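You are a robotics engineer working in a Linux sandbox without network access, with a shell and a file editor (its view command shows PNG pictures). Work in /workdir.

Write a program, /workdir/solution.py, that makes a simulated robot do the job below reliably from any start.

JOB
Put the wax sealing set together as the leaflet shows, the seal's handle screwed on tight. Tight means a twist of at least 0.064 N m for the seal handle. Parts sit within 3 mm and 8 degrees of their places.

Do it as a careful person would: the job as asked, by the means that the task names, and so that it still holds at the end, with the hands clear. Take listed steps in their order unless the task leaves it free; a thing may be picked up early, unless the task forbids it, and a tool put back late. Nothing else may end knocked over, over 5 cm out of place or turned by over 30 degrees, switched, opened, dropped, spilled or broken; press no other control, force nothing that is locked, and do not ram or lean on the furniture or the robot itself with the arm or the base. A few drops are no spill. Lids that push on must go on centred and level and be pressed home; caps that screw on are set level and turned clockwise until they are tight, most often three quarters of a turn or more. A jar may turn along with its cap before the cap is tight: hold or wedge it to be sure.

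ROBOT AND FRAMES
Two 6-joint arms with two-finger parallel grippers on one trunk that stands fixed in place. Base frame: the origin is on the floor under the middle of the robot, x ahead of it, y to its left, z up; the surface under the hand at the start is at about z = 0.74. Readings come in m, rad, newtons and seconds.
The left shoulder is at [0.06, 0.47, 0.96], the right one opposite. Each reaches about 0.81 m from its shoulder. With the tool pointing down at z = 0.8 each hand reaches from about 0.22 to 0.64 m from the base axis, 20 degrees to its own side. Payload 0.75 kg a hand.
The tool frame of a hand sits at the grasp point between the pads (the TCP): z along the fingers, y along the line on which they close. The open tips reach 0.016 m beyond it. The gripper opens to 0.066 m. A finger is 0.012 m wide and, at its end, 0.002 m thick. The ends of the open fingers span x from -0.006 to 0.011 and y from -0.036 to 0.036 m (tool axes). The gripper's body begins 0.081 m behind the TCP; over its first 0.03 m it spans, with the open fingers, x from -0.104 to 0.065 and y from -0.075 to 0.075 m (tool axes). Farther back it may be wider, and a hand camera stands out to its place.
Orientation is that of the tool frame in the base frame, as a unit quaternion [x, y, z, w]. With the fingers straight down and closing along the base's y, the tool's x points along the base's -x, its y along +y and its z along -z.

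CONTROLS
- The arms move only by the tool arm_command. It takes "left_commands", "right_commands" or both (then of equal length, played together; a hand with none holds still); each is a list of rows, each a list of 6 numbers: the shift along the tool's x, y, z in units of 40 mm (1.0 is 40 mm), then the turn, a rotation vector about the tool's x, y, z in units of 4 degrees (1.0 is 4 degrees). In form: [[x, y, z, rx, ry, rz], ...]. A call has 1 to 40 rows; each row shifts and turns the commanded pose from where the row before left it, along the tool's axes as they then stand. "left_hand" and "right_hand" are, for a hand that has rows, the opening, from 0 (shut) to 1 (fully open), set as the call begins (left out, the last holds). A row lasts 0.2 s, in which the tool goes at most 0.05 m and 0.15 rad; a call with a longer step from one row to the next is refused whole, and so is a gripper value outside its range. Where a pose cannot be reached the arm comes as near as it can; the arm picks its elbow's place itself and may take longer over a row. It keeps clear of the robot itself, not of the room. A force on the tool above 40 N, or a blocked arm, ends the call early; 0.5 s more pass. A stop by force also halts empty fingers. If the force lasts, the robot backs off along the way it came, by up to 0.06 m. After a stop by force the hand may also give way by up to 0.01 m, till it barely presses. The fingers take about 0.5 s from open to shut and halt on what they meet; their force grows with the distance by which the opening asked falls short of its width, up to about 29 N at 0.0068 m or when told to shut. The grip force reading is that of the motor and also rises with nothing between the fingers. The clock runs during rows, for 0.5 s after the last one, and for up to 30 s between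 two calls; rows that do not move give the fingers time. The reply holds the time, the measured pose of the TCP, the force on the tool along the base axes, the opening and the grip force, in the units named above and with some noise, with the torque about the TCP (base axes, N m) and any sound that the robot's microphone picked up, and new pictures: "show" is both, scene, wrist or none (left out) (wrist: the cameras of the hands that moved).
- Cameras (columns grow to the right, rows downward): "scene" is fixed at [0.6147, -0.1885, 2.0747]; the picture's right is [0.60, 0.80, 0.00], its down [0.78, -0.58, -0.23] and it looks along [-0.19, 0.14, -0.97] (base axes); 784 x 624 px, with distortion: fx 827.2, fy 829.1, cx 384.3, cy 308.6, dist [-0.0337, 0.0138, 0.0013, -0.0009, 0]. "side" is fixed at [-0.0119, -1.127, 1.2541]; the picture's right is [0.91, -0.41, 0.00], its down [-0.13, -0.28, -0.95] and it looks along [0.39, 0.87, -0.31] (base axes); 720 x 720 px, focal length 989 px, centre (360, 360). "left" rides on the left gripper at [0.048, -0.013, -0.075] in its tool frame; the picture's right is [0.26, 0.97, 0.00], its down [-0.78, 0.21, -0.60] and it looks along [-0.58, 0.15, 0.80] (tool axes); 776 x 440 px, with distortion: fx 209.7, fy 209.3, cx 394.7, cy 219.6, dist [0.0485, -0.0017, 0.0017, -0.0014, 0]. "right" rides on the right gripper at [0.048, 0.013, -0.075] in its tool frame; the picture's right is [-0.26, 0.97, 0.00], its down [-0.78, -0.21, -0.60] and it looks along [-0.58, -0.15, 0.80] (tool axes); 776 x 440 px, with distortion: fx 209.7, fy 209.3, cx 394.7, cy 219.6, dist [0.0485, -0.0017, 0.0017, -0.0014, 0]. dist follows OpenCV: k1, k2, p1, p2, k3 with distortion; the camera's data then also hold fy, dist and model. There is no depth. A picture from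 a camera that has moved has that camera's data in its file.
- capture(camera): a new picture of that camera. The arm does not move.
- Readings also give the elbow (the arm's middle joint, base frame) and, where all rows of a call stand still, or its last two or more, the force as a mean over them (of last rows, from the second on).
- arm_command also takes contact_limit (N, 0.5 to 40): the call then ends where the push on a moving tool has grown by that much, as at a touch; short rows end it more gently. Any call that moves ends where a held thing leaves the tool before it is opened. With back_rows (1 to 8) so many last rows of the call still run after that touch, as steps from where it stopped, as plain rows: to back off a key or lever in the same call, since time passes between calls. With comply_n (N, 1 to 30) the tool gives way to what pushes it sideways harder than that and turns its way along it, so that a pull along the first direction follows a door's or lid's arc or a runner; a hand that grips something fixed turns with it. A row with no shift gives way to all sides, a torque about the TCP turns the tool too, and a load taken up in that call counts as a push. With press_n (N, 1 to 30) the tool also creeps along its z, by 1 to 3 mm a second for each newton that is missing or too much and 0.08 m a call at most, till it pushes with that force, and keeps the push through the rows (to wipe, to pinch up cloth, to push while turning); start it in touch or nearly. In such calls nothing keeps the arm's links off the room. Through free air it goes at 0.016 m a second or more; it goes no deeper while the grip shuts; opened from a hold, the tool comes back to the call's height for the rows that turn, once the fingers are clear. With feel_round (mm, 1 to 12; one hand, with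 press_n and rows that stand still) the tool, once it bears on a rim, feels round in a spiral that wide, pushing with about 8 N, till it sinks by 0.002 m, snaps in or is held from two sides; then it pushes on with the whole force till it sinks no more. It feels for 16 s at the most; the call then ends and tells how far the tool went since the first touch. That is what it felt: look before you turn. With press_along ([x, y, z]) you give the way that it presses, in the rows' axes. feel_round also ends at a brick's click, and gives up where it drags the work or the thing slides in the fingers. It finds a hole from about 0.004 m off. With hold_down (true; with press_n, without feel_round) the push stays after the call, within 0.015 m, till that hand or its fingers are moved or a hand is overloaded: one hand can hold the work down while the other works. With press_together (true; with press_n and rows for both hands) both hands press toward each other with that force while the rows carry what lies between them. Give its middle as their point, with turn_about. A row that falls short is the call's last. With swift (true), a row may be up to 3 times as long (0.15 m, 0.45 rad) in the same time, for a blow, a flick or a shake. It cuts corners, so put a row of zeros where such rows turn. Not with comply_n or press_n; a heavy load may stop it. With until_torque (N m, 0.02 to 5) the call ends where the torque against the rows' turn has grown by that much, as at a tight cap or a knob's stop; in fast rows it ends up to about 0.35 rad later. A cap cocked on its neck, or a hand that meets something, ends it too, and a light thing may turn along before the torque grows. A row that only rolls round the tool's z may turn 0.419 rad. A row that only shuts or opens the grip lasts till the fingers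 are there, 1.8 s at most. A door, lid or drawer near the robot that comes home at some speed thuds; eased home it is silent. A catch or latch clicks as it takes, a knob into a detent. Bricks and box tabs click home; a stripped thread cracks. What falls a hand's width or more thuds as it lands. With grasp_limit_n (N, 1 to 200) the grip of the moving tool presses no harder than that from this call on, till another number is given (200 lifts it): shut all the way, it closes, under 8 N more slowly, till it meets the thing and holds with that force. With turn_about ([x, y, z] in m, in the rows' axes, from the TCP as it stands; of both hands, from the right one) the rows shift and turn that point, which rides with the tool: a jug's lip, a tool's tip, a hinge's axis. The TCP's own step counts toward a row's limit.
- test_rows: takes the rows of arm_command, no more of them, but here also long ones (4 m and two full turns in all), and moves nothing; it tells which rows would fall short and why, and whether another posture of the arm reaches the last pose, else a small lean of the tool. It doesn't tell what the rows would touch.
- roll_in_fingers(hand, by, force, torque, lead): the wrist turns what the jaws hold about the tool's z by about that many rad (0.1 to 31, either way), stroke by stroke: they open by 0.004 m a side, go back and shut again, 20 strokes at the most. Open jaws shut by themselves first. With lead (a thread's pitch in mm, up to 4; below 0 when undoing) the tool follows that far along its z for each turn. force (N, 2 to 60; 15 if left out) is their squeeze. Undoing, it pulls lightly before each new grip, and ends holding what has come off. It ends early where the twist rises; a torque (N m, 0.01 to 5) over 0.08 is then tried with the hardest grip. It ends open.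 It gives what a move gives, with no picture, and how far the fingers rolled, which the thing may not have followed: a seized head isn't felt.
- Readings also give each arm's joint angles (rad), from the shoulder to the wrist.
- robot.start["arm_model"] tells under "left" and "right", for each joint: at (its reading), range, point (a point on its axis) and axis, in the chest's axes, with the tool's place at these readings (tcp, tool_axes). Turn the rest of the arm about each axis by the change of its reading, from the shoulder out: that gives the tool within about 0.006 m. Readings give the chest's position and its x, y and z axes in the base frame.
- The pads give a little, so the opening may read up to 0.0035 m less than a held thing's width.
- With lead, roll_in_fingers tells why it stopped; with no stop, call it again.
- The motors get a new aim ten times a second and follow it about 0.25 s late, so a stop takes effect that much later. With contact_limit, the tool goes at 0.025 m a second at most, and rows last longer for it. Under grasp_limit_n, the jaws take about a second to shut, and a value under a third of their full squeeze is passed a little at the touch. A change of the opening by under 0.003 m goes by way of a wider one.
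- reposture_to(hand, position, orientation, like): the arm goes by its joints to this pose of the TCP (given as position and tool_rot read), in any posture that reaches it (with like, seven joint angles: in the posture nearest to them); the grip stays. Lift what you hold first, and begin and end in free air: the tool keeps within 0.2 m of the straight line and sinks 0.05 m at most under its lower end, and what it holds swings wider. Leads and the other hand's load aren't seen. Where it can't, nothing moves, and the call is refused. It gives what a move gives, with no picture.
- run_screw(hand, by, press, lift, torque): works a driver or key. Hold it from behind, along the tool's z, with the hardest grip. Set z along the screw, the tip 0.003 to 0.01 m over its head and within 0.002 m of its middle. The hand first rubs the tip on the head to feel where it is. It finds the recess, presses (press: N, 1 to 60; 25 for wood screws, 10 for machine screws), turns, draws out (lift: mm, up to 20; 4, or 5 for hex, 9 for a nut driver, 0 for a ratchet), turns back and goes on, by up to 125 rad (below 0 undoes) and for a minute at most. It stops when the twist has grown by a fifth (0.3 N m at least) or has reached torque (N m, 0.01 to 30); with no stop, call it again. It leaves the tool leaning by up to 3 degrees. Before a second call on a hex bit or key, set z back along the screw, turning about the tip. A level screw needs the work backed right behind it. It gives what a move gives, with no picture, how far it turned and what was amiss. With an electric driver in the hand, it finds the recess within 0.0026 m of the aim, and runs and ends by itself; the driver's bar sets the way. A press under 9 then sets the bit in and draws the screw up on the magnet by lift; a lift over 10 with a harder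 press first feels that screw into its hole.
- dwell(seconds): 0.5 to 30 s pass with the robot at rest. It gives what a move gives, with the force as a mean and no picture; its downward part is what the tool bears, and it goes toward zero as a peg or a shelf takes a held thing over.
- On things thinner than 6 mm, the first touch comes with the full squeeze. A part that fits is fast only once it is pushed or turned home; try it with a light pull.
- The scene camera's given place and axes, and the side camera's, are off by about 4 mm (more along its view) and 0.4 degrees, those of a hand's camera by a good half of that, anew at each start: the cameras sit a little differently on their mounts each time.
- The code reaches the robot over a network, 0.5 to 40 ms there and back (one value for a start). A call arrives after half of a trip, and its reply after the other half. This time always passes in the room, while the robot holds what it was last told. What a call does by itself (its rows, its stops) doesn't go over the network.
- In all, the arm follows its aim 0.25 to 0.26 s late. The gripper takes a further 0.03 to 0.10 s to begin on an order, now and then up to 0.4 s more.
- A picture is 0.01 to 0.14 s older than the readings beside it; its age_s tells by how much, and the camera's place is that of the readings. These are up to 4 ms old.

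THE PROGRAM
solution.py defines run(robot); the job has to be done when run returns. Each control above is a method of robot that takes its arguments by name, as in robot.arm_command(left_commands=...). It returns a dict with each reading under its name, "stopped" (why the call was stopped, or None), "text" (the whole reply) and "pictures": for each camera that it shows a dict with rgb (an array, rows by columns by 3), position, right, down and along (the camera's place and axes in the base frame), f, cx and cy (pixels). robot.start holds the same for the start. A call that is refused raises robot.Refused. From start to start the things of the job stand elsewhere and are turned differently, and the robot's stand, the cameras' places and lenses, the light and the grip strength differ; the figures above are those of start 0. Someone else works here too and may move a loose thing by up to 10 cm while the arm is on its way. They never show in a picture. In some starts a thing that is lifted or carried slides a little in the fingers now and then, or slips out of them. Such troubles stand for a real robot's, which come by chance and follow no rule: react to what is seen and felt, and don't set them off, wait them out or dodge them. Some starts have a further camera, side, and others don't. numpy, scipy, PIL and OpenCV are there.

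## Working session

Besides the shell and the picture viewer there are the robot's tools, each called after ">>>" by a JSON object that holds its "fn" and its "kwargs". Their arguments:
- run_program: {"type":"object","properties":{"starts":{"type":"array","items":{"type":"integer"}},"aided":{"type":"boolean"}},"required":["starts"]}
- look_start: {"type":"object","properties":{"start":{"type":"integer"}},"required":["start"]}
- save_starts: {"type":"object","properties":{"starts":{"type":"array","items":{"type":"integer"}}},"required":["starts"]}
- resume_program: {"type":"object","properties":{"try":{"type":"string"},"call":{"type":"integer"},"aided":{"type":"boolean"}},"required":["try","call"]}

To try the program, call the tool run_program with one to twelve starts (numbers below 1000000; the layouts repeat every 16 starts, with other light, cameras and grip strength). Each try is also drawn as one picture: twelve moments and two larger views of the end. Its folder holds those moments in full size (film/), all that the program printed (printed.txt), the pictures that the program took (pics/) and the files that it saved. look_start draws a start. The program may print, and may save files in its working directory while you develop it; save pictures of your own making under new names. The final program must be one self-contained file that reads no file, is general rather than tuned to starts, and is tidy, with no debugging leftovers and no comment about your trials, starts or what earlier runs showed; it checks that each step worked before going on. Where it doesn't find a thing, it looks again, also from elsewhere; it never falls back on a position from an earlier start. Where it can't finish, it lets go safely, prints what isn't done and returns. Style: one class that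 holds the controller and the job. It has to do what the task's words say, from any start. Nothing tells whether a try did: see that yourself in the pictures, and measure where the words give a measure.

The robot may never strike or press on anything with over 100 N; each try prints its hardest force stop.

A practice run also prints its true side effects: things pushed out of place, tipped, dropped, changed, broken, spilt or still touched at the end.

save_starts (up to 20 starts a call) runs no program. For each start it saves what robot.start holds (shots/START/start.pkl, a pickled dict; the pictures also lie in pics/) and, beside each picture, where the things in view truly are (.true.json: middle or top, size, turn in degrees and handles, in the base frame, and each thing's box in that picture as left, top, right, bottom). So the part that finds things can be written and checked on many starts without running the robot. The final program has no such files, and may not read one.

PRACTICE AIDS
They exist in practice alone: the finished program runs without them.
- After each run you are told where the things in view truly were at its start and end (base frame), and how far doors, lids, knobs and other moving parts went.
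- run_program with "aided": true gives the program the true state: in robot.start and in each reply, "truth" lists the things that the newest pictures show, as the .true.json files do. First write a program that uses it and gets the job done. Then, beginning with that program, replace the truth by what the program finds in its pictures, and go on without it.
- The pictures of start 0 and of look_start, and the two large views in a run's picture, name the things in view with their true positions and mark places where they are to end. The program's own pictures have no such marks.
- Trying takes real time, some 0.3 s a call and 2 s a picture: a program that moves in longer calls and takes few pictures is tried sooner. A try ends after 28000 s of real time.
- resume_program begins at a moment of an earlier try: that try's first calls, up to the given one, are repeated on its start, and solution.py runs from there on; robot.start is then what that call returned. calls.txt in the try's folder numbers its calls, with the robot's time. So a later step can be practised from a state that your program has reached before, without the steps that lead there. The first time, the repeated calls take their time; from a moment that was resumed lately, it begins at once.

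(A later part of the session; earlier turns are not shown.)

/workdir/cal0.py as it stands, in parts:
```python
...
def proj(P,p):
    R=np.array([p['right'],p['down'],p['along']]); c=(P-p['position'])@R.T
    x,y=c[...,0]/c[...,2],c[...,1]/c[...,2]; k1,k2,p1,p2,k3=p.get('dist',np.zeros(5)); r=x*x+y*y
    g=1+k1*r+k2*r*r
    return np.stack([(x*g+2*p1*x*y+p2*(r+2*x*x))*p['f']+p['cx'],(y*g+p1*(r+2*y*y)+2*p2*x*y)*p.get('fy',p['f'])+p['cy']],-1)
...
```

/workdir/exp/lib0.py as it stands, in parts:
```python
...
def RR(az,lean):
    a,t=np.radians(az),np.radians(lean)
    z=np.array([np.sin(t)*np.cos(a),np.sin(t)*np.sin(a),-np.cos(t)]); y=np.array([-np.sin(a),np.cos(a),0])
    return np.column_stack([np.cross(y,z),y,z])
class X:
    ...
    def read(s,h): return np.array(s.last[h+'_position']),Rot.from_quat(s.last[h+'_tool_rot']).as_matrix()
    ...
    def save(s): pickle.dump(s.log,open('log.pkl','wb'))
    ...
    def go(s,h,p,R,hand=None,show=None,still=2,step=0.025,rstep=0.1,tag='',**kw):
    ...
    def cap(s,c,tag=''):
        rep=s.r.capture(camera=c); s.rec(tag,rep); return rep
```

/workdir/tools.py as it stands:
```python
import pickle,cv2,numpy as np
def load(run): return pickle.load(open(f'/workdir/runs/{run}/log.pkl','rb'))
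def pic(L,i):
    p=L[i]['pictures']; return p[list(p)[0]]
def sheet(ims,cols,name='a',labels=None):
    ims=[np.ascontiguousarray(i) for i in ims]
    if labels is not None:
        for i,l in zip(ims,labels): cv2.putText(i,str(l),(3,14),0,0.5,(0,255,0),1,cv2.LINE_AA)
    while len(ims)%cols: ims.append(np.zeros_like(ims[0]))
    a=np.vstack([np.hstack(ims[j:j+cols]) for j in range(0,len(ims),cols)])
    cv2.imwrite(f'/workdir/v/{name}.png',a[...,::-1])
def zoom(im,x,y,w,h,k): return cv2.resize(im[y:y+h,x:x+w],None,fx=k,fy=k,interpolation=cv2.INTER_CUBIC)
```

View /workdir/v/a.png

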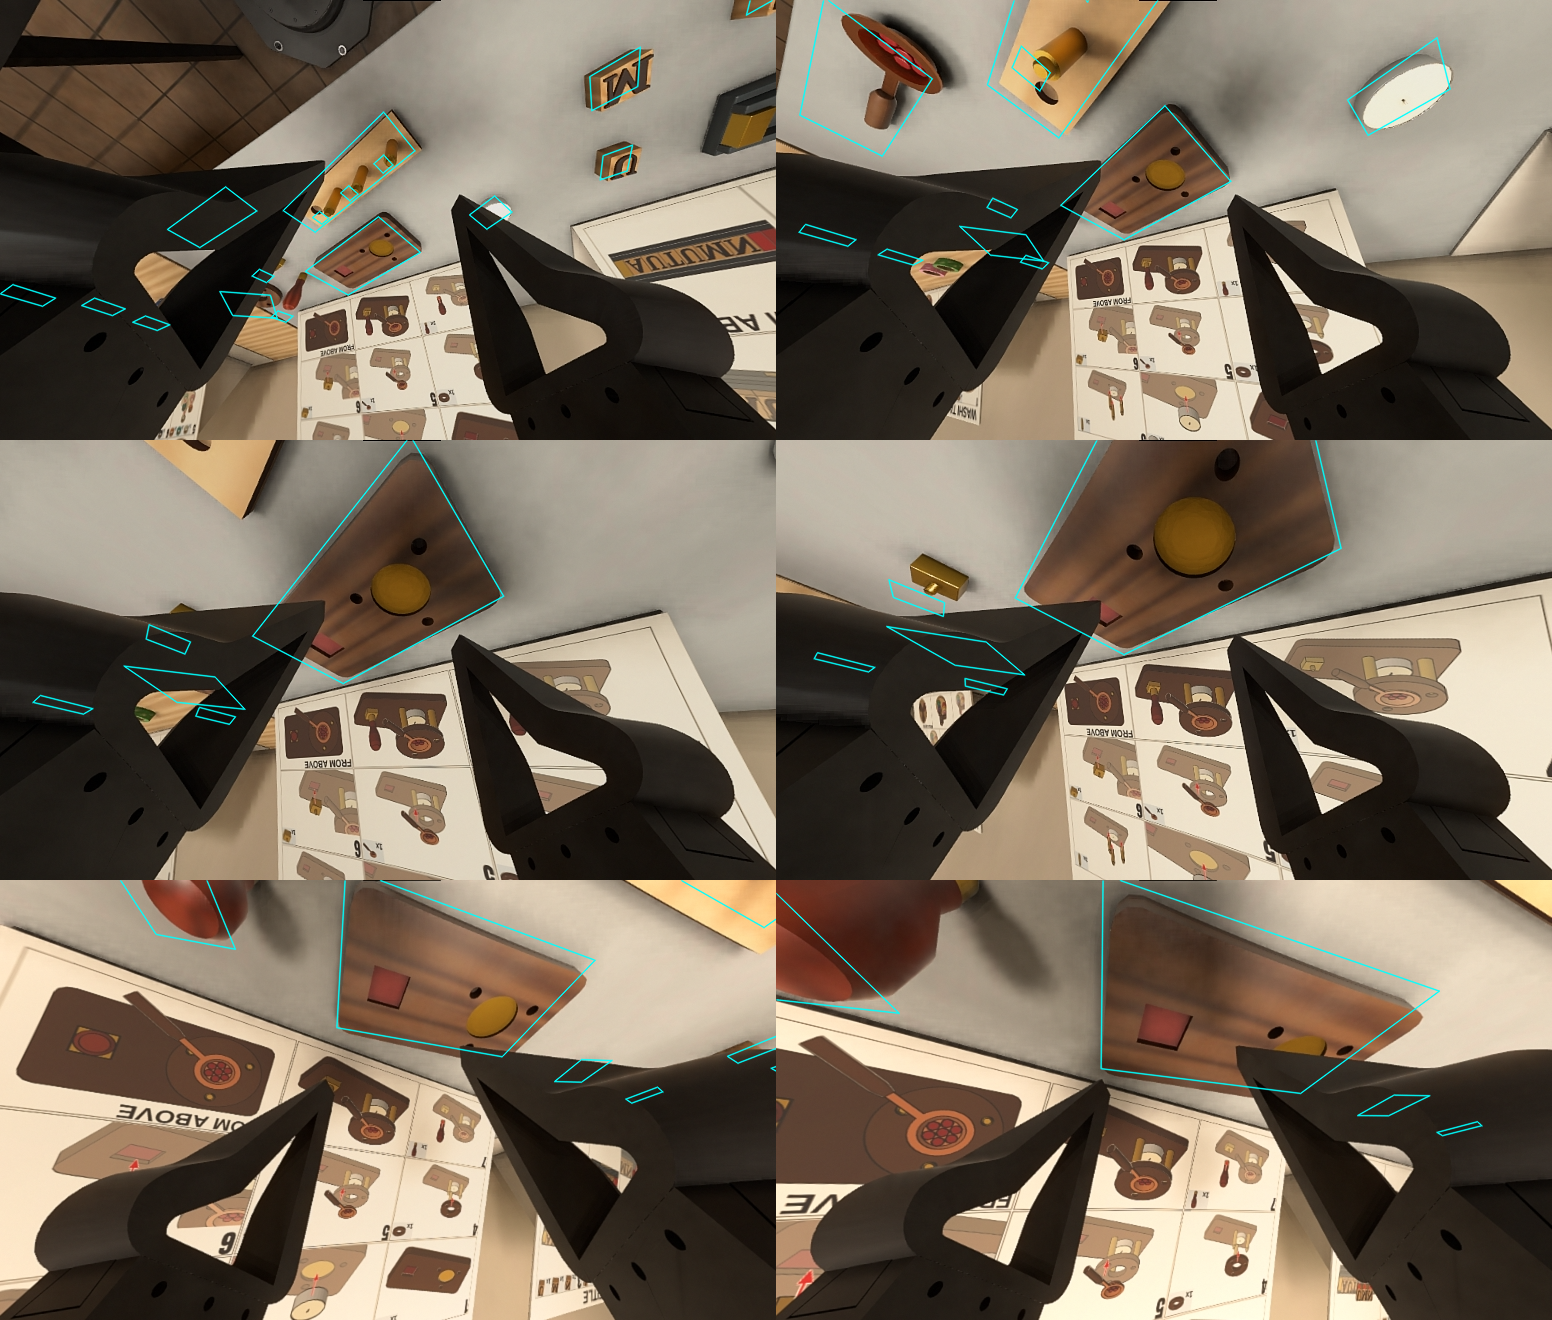

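```bash
cd /workdir; mkdir -p src; cat > src/a_geo.py <<'E'
import cv2
import numpy as np
from scipy.optimize import least_squares
from scipy.spatial import cKDTree
from scipy.spatial.transform import Rotation

MM = 1e-3
UP = np.array([0.0, 0.0, 1.0])


# ---------------------------------------------------------------- rigid motions

def rot(vector):
    return cv2.Rodrigues(np.asarray(vector, float))[0]


def rotvec(matrix):
    return Rotation.from_matrix(matrix).as_rotvec()


def pose(position=(0, 0, 0), axes=None):
    T = np.eye(4)
    T[:3, 3] = position
    if axes is not None:
        T[:3, :3] = axes
    return T


def flat(x, y, z, yaw=0.0):
    return pose((x, y, z), rot((0, 0, yaw)))


def inv(T):
    return pose(-T[:3, :3].T @ T[:3, 3], T[:3, :3].T)


def apply(T, points):
    return np.asarray(points, float) @ T[:3, :3].T + T[:3, 3]


def nudge(T, step):
    """T shifted by step[:3] and turned about its own origin by step[3:], both in the outer axes."""
    return pose(T[:3, 3] + step[:3], rot(step[3:]) @ T[:3, :3])


def gap(A, B):
    """The step that nudges A to B."""
    return np.r_[B[:3, 3] - A[:3, 3], rotvec(B[:3, :3] @ A[:3, :3].T)]


def yaw_of(T):
    return np.arctan2(T[1, 0], T[0, 0])


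def tilt_of(T):
    return np.arccos(np.clip(T[2, 2], -1, 1))


def wrap(angle, period=2 * np.pi):
    return (angle + period / 2) % period - period / 2


def norm(v):
    return np.linalg.norm(v, axis=-1)


def unit(v):
    return v / np.maximum(norm(v), 1e-12)[..., None]


def heading(angle):
    return np.array([np.cos(angle), np.sin(angle), 0.0])


# ---------------------------------------------------------------- solids and their visible edges

class Lathe:
    """A solid of revolution, or a round hole, from (radius, height) pairs in mm, bottom first."""

    def __init__(self, profile, at=(0, 0, 0), axes=None, hole=False, bands=()):
        self.r, self.z = np.array(profile, float).T * MM
        self.frame, self.hole = pose(np.array(at) * MM, axes), hole
        self.back = inv(self.frame)
        walls = unit(np.c_[np.diff(self.z), -np.diff(self.r)]) * (-1 if hole else 1)
        self.faces = np.vstack([[0, 1 if hole else -1], walls, [0, 1]])
        self.sharp = (self.faces[:-1] * self.faces[1:]).sum(1) < 0.75
        self.sharp[list(bands)] = True

    def depth(self, points):
        """About how far the points lie inside; below 0 outside."""
        p = apply(self.back, points)
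        side = np.interp(p[..., 2], self.z, self.r) - np.hypot(p[..., 0], p[..., 1])
        top = self.z[-1] - p[..., 2] + (1.0 if self.hole else 0.0)
        return np.minimum(np.minimum(side, top), p[..., 2] - self.z[0])

    def edges(self, eye, step):
        """Edge points as seen from eye, their tangents, and 2 on an outline, 1 on a crease, else 0."""
        eye = apply(self.back, eye)
        out = []
        for i, (r, z) in enumerate(zip(self.r, self.z)):
            a = np.linspace(0, 2 * np.pi, max(12, int(2 * np.pi * r / step)), endpoint=False)
            c, s = np.cos(a), np.sin(a)
            below, above = (m[0] * (c * eye[0] + s * eye[1] - r) + m[1] * (eye[2] - z) > 0
                            for m in self.faces[i:i + 2])
            out.append((np.c_[r * c, r * s, z + 0 * a], np.c_[-s, c, 0 * a],
                        2 * (below != above) + (below & above & self.sharp[i])))
        for i, m in enumerate(self.faces[1:-1]):
            dr, dz = self.r[i + 1] - self.r[i], self.z[i + 1] - self.z[i]
            if self.hole or abs(m[0]) < 0.2:
                continue
            cosine = (m[0] * self.r[i] - m[1] * (eye[2] - self.z[i])) / (m[0] * np.hypot(*eye[:2]) + 1e-12)
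            n = max(1, int(np.hypot(dr, dz) / step))
            t = (np.arange(n) + 0.5) / n
            for side in (-1, 1):
                out_dir = heading(np.arctan2(eye[1], eye[0]) + side * np.arccos(np.clip(cosine, -1, 1)))
                along = out_dir * dr + UP * dz
                out.append((out_dir * self.r[i] + UP * self.z[i] + t[:, None] * along,
                            np.tile(unit(along), (n, 1)), np.full(n, 2 * (abs(cosine) < 0.97))))
        points, tangents, kinds = (np.concatenate(v) for v in zip(*out))
        return apply(self.frame, points), tangents @ self.frame[:3, :3].T, kinds


class Slab:
    """A box, or a pocket, with its upright edges rounded; sizes in mm, at is the middle of its base."""

    def __init__(self, size, at=(0, 0, 0), radius=0.0, hole=False):
        self.half, self.radius = np.array(size[:2]) / 2 * MM, radius * MM
        self.height, self.at, self.hole = size[2] * MM, np.array(at) * MM, hole
        arc = np.linspace(0, np.pi / 2, 5) if radius else [np.pi / 4]
        self.corners = np.array([
            np.r_[(self.half - self.radius) * sign, 0] + self.radius * heading(a + k * np.pi / 2)
            for k, sign in enumerate([(1, 1), (-1, 1), (-1, -1), (1, -1)]) for a in arc])

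    def depth(self, points):
        p = points - self.at
        x, y = (np.abs(p[..., k]) - self.half[k] + self.radius for k in (0, 1))
        side = self.radius - np.hypot(np.maximum(x, 0), np.maximum(y, 0)) - np.minimum(np.maximum(x, y), 0)
        top = self.height - p[..., 2] + (1.0 if self.hole else 0.0)
        return np.minimum(np.minimum(side, top), p[..., 2])

    def edges(self, eye, step):
        eye = eye - self.at
        sides = np.roll(self.corners, -1, 0) - self.corners
        seen = (((eye - self.corners)[:, :2] * np.c_[sides[:, 1], -sides[:, 0]]).sum(1) > 0) != self.hole
        lids = (self.hole or eye[2] < 0, eye[2] > self.height)
        out = []

        def line(start, along, one, other, sharp=True):
            n = max(1, int(norm(along) / step))
            out.append((start + (np.arange(n)[:, None] + 0.5) / n * along, np.tile(unit(along), (n, 1)),
                        np.full(n, 2 * (one != other) + (one and other and sharp))))

        for i, corner in enumerate(self.corners):
            line(corner, sides[i], seen[i], lids[0])
            line(corner + UP * self.height, sides[i], seen[i], lids[1])
            if not self.hole:
                line(corner, UP * self.height, seen[i], seen[i - 1], not self.radius)
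        points, tangents, kinds = (np.concatenate(v) for v in zip(*out))
        return points + self.at, tangents, kinds


class Shape:
    """Solids less holes, with a ball (middle and radius in mm) round them all."""

    def __init__(self, pieces, middle, radius):
        self.pieces, self.middle, self.radius = pieces, np.array(middle) * MM, radius * MM

    def depth(self, points):
        depth = np.max([p.depth(points) for p in self.pieces if not p.hole], 0)
        for piece in self.pieces:
            if piece.hole:
                depth = np.minimum(depth, -piece.depth(points))
        return depth

    def edges(self, eye, step):
        return [np.concatenate(v) for v in zip(*(p.edges(eye, step) for p in self.pieces))]

    def hides(self, points, eye):
        """Which points this shape hides from eye."""
        ray = unit(eye - points)
        to_middle = self.middle - points
        nearest = (to_middle * ray).sum(1)
        chord = np.sqrt(np.maximum(self.radius ** 2 - (to_middle ** 2).sum(1) + nearest ** 2, 0))
        near, far = np.maximum(nearest - chord, 0.3 * MM), np.minimum(nearest + chord, norm(eye - points))
        hidden = far > near
        if hidden.any():
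            t = near[hidden, None] + (far - near)[hidden, None] * np.linspace(0, 1, 30) ** 2
            samples = points[hidden, None] + t[..., None] * ray[hidden, None]
            hidden[hidden] = (self.depth(samples) > 0.12 * MM).any(1)
        return hidden


# ---------------------------------------------------------------- pictures

class View:
    """One picture with its lens and its given place."""

    def __init__(self, picture):
        self.rgb = picture["rgb"]
        self.size = np.array(self.rgb.shape[1::-1])
        self.focal = np.array([picture["f"], picture.get("fy", picture["f"])])
        self.centre = np.array([picture["cx"], picture["cy"]])
        self.dist = np.array(picture.get("dist", np.zeros(5)), float)
        u, _, v = np.linalg.svd(np.column_stack([picture["right"], picture["down"], picture["along"]]))
        self.given = pose(picture["position"], u @ v)
        self.tones = cv2.GaussianBlur(np.sqrt(self.rgb.astype(np.float32) + 6.0), (0, 0), 0.6)
        self.masked = np.zeros(self.rgb.shape[:2], np.uint8)

    def project(self, points):
        """Pixels of points in the camera's frame."""
        z = np.maximum(points[..., 2], 1e-3)
        x, y = np.clip(points[..., 0] / z, -3, 3), np.clip(points[..., 1] / z, -3, 3)
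        k1, k2, p1, p2, k3 = self.dist
        r = x * x + y * y
        gain = 1 + r * (k1 + r * (k2 + r * k3))
        bent = np.stack([x * gain + 2 * p1 * x * y + p2 * (r + 2 * x * x),
                         y * gain + 2 * p2 * x * y + p1 * (r + 2 * y * y)], -1)
        return bent * self.focal + self.centre

    def rays(self, pixels):
        lens = np.array([[self.focal[0], 0, self.centre[0]], [0, self.focal[1], self.centre[1]], [0, 0, 1]])
        xy = cv2.undistortPoints(np.array(pixels, float).reshape(-1, 1, 2), lens, self.dist)[:, 0]
        return np.c_[xy, np.ones(len(xy))]

    def shows(self, pixels):
        inside = ((pixels > 3) & (pixels < self.size - 4)).all(-1)
        index = np.clip(np.rint(pixels), 0, self.size - 1).astype(int)
        return inside & (self.masked[index[..., 1], index[..., 0]] == 0)

    def steps(self, pixels, normals, reach):
        """The strength of the change of tone along the normals, every half pixel out to reach."""
        offsets = np.arange(-reach - 0.5, reach + 0.51, 0.5)
        across = normals[:, None] * offsets[:, None]
        profile = 0
        for side in (-0.7, 0.7):
            at = ((pixels + side * normals[:, ::-1] * [1, -1])[:, None] + across).astype(np.float32)
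            profile = profile + cv2.remap(self.tones, at, None, cv2.INTER_CUBIC, borderMode=cv2.BORDER_REPLICATE) / 2
        return offsets[1:-1], norm(profile[:, 2:] - profile[:, :-2])

    def find_edges(self, pixels, normals, reach):
        """For each pixel the offset of the likeliest edge along its normal, and that edge's strength."""
        offsets, strength = self.steps(pixels, normals, reach + 1)
        middle = strength[:, 1:-1]
        peak = (middle >= strength[:, :-2]) & (middle > strength[:, 2:])
        merit = peak * np.sqrt(middle) * np.exp(-0.5 * (offsets[1:-1] / (0.6 * reach)) ** 2)
        best, rows = merit.argmax(1), np.arange(len(pixels))
        a, b, c = (strength[rows, best + k] for k in range(3))
        shift = np.clip(0.25 * (c - a) / np.maximum(2 * b - a - c, 1e-6), -0.25, 0.25)
        return offsets[best + 1] + shift, b * peak[rows, best]


def outline(view, shape, T, others=(), spacing=2.5):
    """The edges of a shape at T (camera frame) that the view shows: indices, points, pixels, normals, kinds."""
    eye = inv(T)[:3, 3]
    step = spacing * max(norm(eye - shape.middle), 0.07) / view.focal[0]
    points, tangents, kinds = shape.edges(eye, step)
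    seen = apply(T, points)
    pixels = view.project(seen)
    along = view.project(seen + tangents @ T[:3, :3].T * 1e-4) - pixels
    keep = np.flatnonzero((kinds > 0) & (seen[:, 2] > 0.02) & view.shows(pixels) & (norm(along) > 1e-9))
    keep = keep[~shape.hides(points[keep], eye)]
    for other, U in others:
        back = inv(U)
        keep = keep[~other.hides(apply(back, seen[keep]), back[:3, 3])]
    along = unit(along)
    if len(keep) > 1:
        a, b = keep[cKDTree(pixels[keep]).query_pairs(3.2, output_type="ndarray").T]
        apart = pixels[a] - pixels[b]
        aside = np.abs(apart[:, 0] * along[a, 1] - apart[:, 1] * along[a, 0])
        depth = np.abs(((points[a] - points[b]) * unit(eye - points[a])).sum(1))
        twins = (np.abs((along[a] * along[b]).sum(1)) > 0.9) & ((aside > 0.6) | (depth > 2 * step))
        keep = np.setdiff1d(keep, np.r_[a[twins & (kinds[a] == 1)], b[twins & (kinds[b] == 1)]])
    return (keep, step), points[keep], pixels[keep], along[keep, ::-1] * [1, -1], kinds[keep]
E
cat > calib.py <<'E'
exec(open('src/a_geo.py').read())
from tools import *
np.set_printoptions(precision=3,suppress=True,linewidth=160)
G=dict(bl=170,bw=92,bh=14,br=9,rx=-36,ry=0,rr=20,rd=4,hR=32,ha=85,hr=4.4,px=52,py=0,ps=25,pd=5,
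 kl=180,kw=50,kh=12,kb=0,kr=6.5,kp=46,
 pr=6,p0=8,p1=48,p2=56,pinr=4,pint=3,pinz=53,
 gR=42,gh=10,gi=16,gr=4.6,ga=0,gH=32,
 tr=19,th=15,
 hs=24,hh=13,sr=2.5,sh=21,
 f_r=6,f_z=9,n_r=6,n_z=20,a_r=11,a_z=42,b_r=12,b_z=57,c_r=8,c_z=66,
 sR=20,sz=10,st=1.2,si=13.5,sb=11,so=15,nw=6,nx=40,hx0=40,hx1=47,hx2=101,hr0=3.5,hr1=5.5,hr2=5,hz=10,hp=0)
def shapes(g):
    g=type('G',(),g); S={}
    holes=[Lathe([(g.hr,g.bh-9),(g.hr,g.bh)],at=(g.rx+g.hR*np.cos(np.radians(g.ha+120*k)),g.ry+g.hR*np.sin(np.radians(g.ha+120*k)),0),hole=True) for k in range(3)]
    S['board']=Shape([Slab((g.bl,g.bw,g.bh),radius=g.br),Lathe([(g.rr,g.bh-g.rd),(g.rr,g.bh)],at=(g.rx,g.ry,0),hole=True),Slab((g.ps,g.ps,g.pd),at=(g.px,g.py,g.bh-g.pd),hole=True)]+holes,(0,0,7),97)
    S['rack']=Shape([Slab((g.kl,g.kw,g.kh-g.kb),at=(0,0,g.kb))]+[Lathe([(g.kr,5),(g.kr,g.kh)],at=(g.kp*(k-1.5),0,0),hole=True) for k in range(4)],(0,0,6),94)
    S['pillar']=Shape([Lathe([(g.pint,0),(g.pinr,3),(g.pinr,g.p0)]),Lathe([(g.pr,g.p0),(g.pr,g.p1)]),Lathe([(g.pinr,g.p1),(g.pinr,g.pinz),(g.pint,g.p2)])],(0,0,28),29)
    S['ring']=Shape([Lathe([(g.gR,0),(g.gR,g.gh)]),Lathe([(g.gi,0),(g.gi,g.gh)],hole=True)]+[Lathe([(g.gr,0),(g.gr,g.gh)],at=g.gH*heading(np.radians(g.ga+120*k)),hole=True) for k in range(3)],(0,0,5),43)
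    S['tealight']=Shape([Lathe([(g.tr,0),(g.tr,g.th)])],(0,0,7.5),21)
    S['head']=Shape([Slab((g.hs,g.hs,g.hh)),Lathe([(g.sr,g.hh),(g.sr,g.sh)])],(0,0,8),20)
    S['handle']=Shape([Lathe([(g.f_r,0),(g.f_r,g.f_z),(g.n_r,g.n_z),(g.a_r,g.a_z),(g.b_r,g.b_z),(g.c_r,g.c_z)],bands=[1])],(0,0,33),35)
    ax=rot((0,np.pi/2+np.radians(g.hp),0))
    S['spoon']=Shape([Lathe([(g.sb,0),(g.so,g.sz-g.st)]),Lathe([(g.sR,g.sz-g.st),(g.sR,g.sz)]),Lathe([(g.si-3,2),(g.si,g.sz)],hole=True),
        Slab((g.nx-19,g.nw,g.st),at=((g.nx+19)/2,0,g.sz-g.st)),Lathe([(g.hr0,0),(g.hr1,g.hx1-g.hx0),(g.hr2,g.hx2-g.hx0)],at=(g.hx0,0,g.hz),axes=ax)],(40,0,7),63)
    return S
def draw(view,items,k=3,box=None,reach=None):
    im=cv2.resize(view.rgb,None,fx=k,fy=k,interpolation=cv2.INTER_CUBIC)
    for i,(sh,T) in enumerate(items):
        _,P,px,n,kinds=outline(view,sh,T,items[:i]+items[i+1:])
        for p,kk in zip(px,kinds): cv2.circle(im,tuple(np.int32(((p+.5)*k-.5)*16)),12,(0,255,255) if kk==2 else (0,255,0),-1,cv2.LINE_AA,4)
    if box is not None: im=im[box[1]*k:(box[1]+box[3])*k,box[0]*k:(box[0]+box[2])*k]
    return im
NAMES={'sealing set board':'board','tealight':'tealight','stove pillar':'pillar','stove ring':'ring','melting spoon':'spoon','square seal head':'head','seal handle':'handle','pillar rack':'rack'}
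def world(truth):
    W=[]
    for t in truth:
        n=NAMES.get(t['name'])
        if not n: continue
        T=flat(*t['centre'][:2],t['foot_top_z'][0],np.radians(t['yaw']))
        if n=='spoon': T[2,3]=0.7405; T=T@pose((-0.04,0,0))@pose(axes=rot((0,np.radians(t['tilt']),0)))
        W.append([n,T])
    return W
def fitcam(view,C,items,reaches=(10,6,4,2.5,2)):
    C0=C
    for reach in reaches:
        obs=[]
        loc=[(s,inv(C)@T) for s,T in items]
        for i,(s,T) in enumerate(loc):
            _,P,px,n,k=outline(view,s,T,loc[:i]+loc[i+1:])
            if len(P)<5: continue
            o,st=view.find_edges(px,n,reach); ok=st>0.25
            obs.append((apply(items[i][1],P[ok]),px[ok]+n[ok]*o[ok,None],n[ok]))
        P,U,N=(np.concatenate(v) for v in zip(*obs))
        f=lambda x:np.r_[((view.project(apply(inv(nudge(C,x)),P))-U)*N).sum(1),gap(C0,nudge(C,x))/([.01]*3+[.06]*3)]
        r=least_squares(f,np.zeros(6),loss='cauchy',f_scale=reach/5,x_scale=[.001]*3+[.01]*3); C=nudge(C,r.x)
    return C,np.mean(np.abs(r.fun)<0.7),len(P)
def coarse(view,C,items,span=26):
    best=(-1,C); t=view.tones
    gx,gy=cv2.Sobel(t,-1,1,0)/8,cv2.Sobel(t,-1,0,1)/8
    maps=[cv2.GaussianBlur(cv2.dilate(np.minimum(norm(gx*np.cos(a)+gy*np.sin(a)),1.0),np.ones((3,3))),(0,0),1.5) for a in np.arange(8)*np.pi/8]
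    maps=np.array(maps); maps=maps-maps.mean(0)*.7
    loc=[(s,inv(C)@T) for s,T in items]; A=[]
    for i,(s,T) in enumerate(loc):
        _,P,px,n,k=outline(view,s,T,loc[:i]+loc[i+1:],4); A.append((apply(T,P),np.rint(np.arctan2(n[:,1],n[:,0])/(np.pi/8)).astype(int)%8))
    P,b=(np.concatenate(v) for v in zip(*A))
    rng=np.random.default_rng(0); x0=np.zeros(6); sg=np.array([.005]*3+[.04]*3)
    for it in range(5):
        X=x0+rng.normal(size=(1500,6))*sg; R=Rotation.from_rotvec(X[:,3:]).as_matrix()
        Q=np.einsum('npi,nij->npj',P[None]-X[:,None,:3],R); px=view.project(Q); ok=view.shows(px); px=np.clip(np.rint(px),0,view.size-1).astype(int)
        sc=(maps[b[None],px[...,1],px[...,0]]*ok).sum(1); top=np.argsort(-sc)[:12]; x0=X[top[0]]; sg=sg*.55
    return C@pose(x0[:3],rot(x0[3:]))
def fingermask(L,cam):
    m=np.max([d['pictures'][cam]['rgb'].max(2) for d in L if cam in d['pictures']],0)<75
    return cv2.dilate(cv2.morphologyEx(m.astype(np.uint8),cv2.MORPH_CLOSE,np.ones((9,9))),np.ones((9,9)))
if __name__=='__main__':
    L=load('003_start0'); W=world(L[0]['truth']); S=shapes(G); items=[(S[n],T) for n,T in W]
    masks={c:fingermask(L,c) for c in('left','right')}; out={}; ims=[]
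    for i,d in enumerate(L):
        for c in('left','right'):
            if c in d['pictures'] and i>0 and i not in(56,57):
                v=View(d['pictures'][c]); v.masked=masks[c]
                C=coarse(v,v.given,items); C,q,n=fitcam(v,C,items); g=gap(v.given,C)
                print(i,c,round(q,2),n,g[:3]*1e3,np.degrees(g[3:])); out[i]=(c,C)
                if i in(7,8,36,44,48,53): ims.append(draw(v,[(s,inv(C)@T) for s,T in items],2,(190,0,400,250)))
    pickle.dump(out,open('v/cams.pkl','wb')); sheet(ims,2)
E
time python3 calib.py
```

```text
4 left 0.86 665 [-3.574  2.668  1.033] [-2.289  0.126  0.41 ]
6 left 0.79 826 [-3.757  2.736  0.55 ] [-2.233  0.085  0.623]
7 left 0.74 966 [-2.725  2.798  0.784] [-2.122  0.056  0.668]
8 left 0.7 685 [-2.381  4.06   0.56 ] [-2.365  0.238  0.353]
9 left 0.76 422 [-4.225  2.816 -0.072] [-2.075 -0.35   0.665]
15 left 0.67 422 [-4.383  2.714  0.804] [-2.041 -0.335  0.449]
23 left 0.76 406 [-3.837  2.56   0.024] [-2.122 -0.309  0.61 ]
36 left 0.78 445 [-4.061  3.815 -1.341] [-2.317 -0.82   0.49 ]
37 left 0.67 305 [-3.246  4.057  0.439] [-2.251 -0.36   0.253]
38 left 0.76 203 [-2.872  2.087  1.72 ] [-1.262  0.011  0.626]
42 right 0.74 624 [-7.873 -2.463 -3.992] [-0.959 -1.521  2.111]
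43 right 0.59 847 [-8.176 -1.925 -4.631] [-0.973 -1.526  1.879]
44 right 0.61 738 [-8.136  4.658 -4.123] [-1.68  -1.242  1.418]
45 right 0.68 622 [-7.086 -0.153 -3.375] [-0.998 -1.149  2.044]
46 right 0.62 376 [-2.202 -0.649  4.608] [-0.537  2.139  2.877]
48 right 0.71 635 [-3.965 -0.767 -2.396] [-1.498 -0.695  1.886]
49 right 0.76 287 [-4.133 -1.303 -0.429] [-1.249 -0.47   2.09 ]
50 right 0.72 327 [-4.752 -2.804 -0.872] [-0.894 -0.584  2.144]
52 right 0.72 434 [-5.192  0.915 -2.394] [-2.061 -1.219  1.431]
53 right 0.76 472 [-4.78  -1.673 -3.091] [-1.637 -1.163  1.884]
real	0m35.298s
user	0m30.590s
sys	0m4.753s
```

View /workdir/v/a.png

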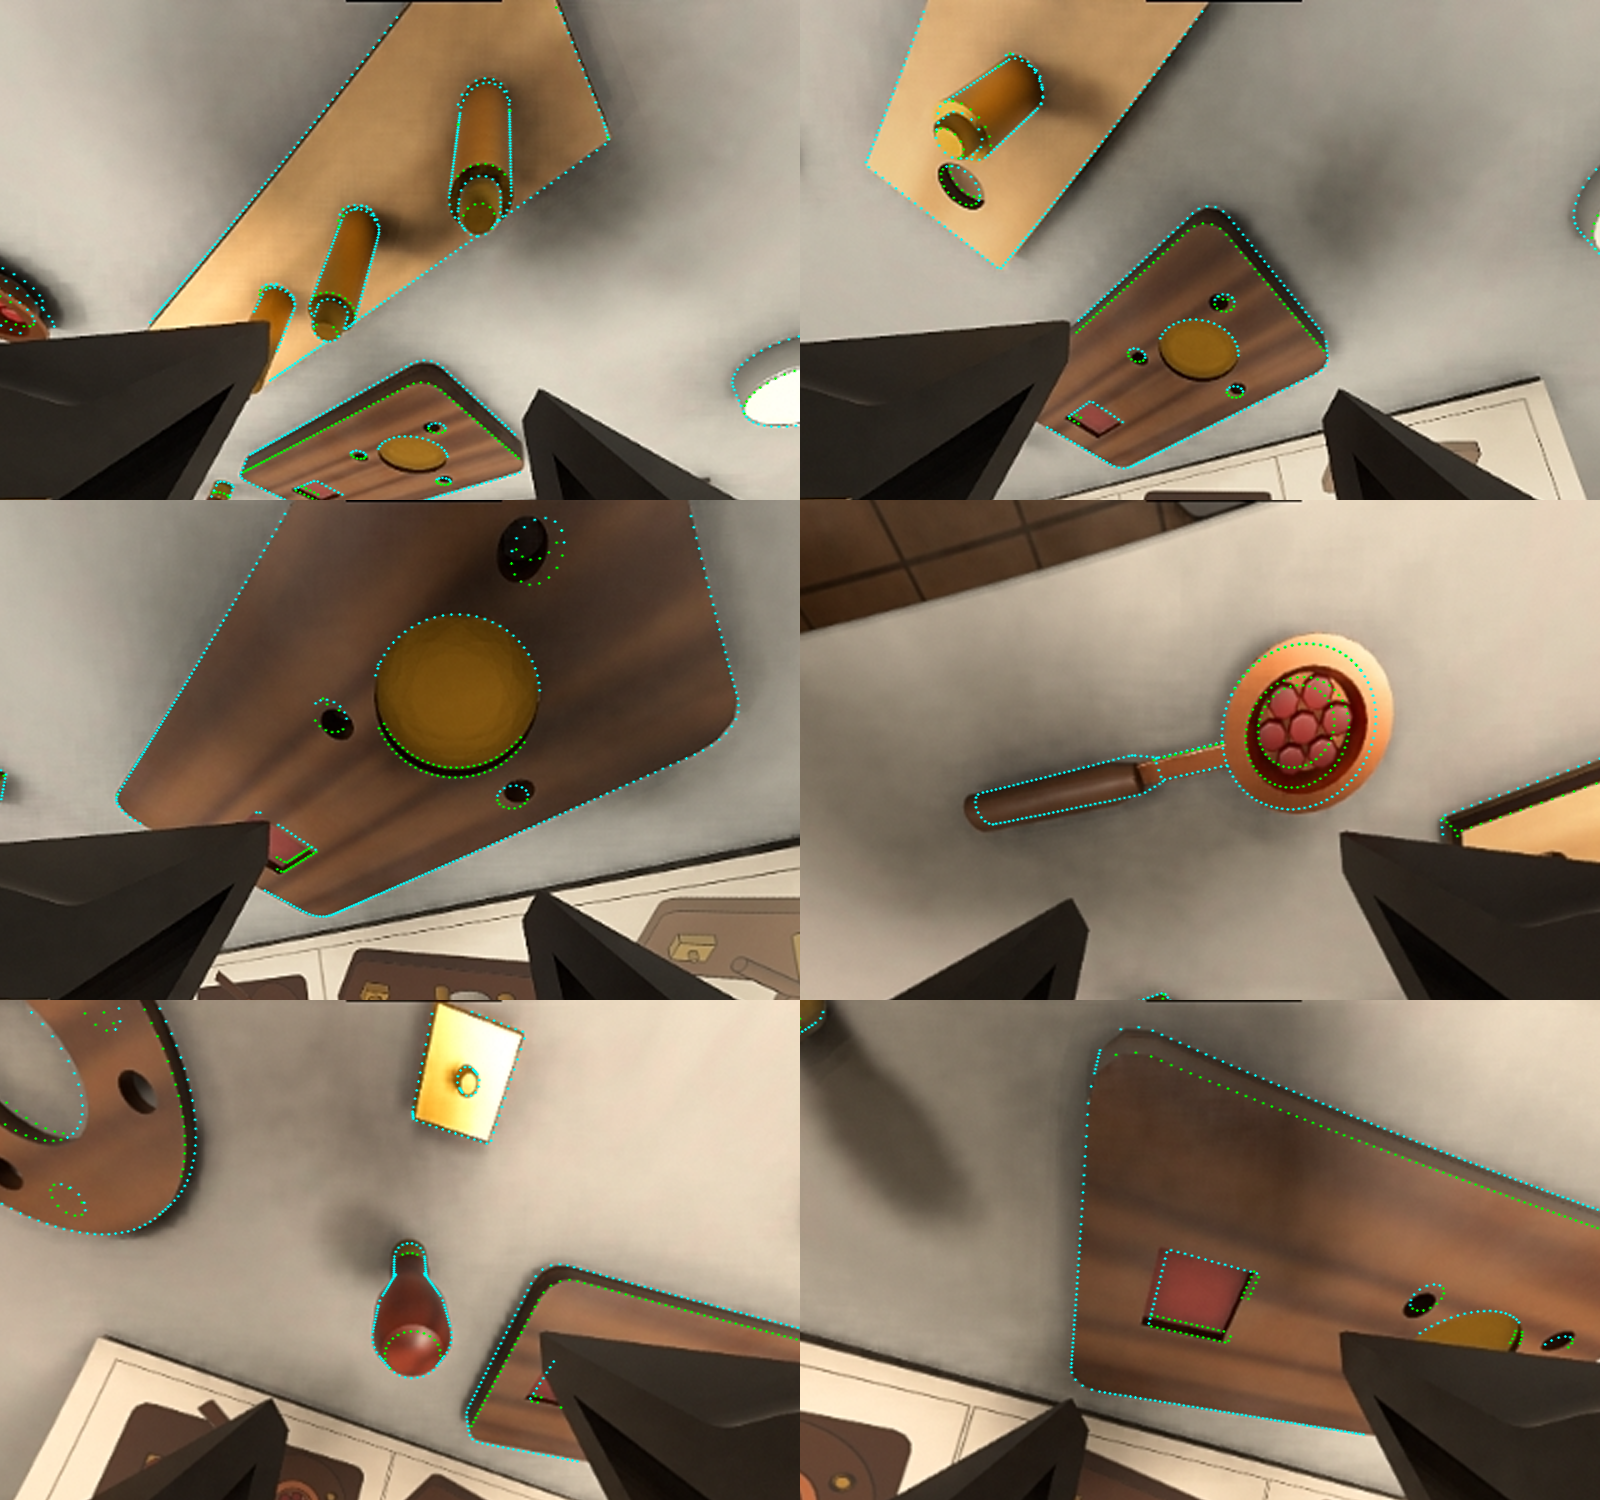

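```bash
cd /workdir; cat > exp/e2.py <<'E'
def run(robot):
    x=X(robot); T={t['name']:np.array(t['centre']) for t in robot.start['truth']}
    rng=np.random.default_rng(1)
    def az(h,p): return np.degrees(np.arctan2(p[1]-(.47 if h=='left' else -.47),p[0]-.06))
    try:
        x.go('right',[0.26,-0.45,1.02],RR(10,0)); x.go('left',[0.26,0.45,1.02],RR(-10,0)); x.cap('scene')
        for h,sg in(('left',1),('right',-1)):
            p=np.array([0.44,0.18*sg,0.92]); 
            for w in(1,0.75,0.5,0.25,0.1,0,1):
                x.go(h,p,RR(az(h,p),50),hand=w,show='wrist',still=5,tag='fing')
            for w in(1,0.5,0):
                x.go(h,p+[0,0,.05],RR(0,0),hand=w,show='wrist',still=5,tag='fing2')
            x.cap('side')
            x.go(h,p+[-.03,0,.05],RR(-90*sg,0),hand=1);x.cap('side')
            n=0
            while n<22:
                p=np.array([rng.uniform(.33,.53),sg*rng.uniform(-.08,.22),rng.uniform(.865,.93)])
                a=az(h,p); lean=rng.uniform(0,35); d=rng.uniform(-70,70)*(1 if lean<15 else .5)
                R=RR(a+d,lean); w=p-.2*R[:,2]
                if np.linalg.norm(w-[.06,.47*sg,.96])>.59: continue
                if (p+R@[-.11,0,-.1])[0]>.62: continue
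                x.go(h,p,R,show='wrist',tag='rnd'); n+=1
            x.go(h,[0.35,0.2*sg,1.0],RR(-30*sg,10));x.go(h,[0.26,0.45*sg,1.02],RR(-10*sg,0))
    finally:
        x.save()
E
cat exp/lib0.py exp/e2.py > solution.py
```

```text
(no output)
```

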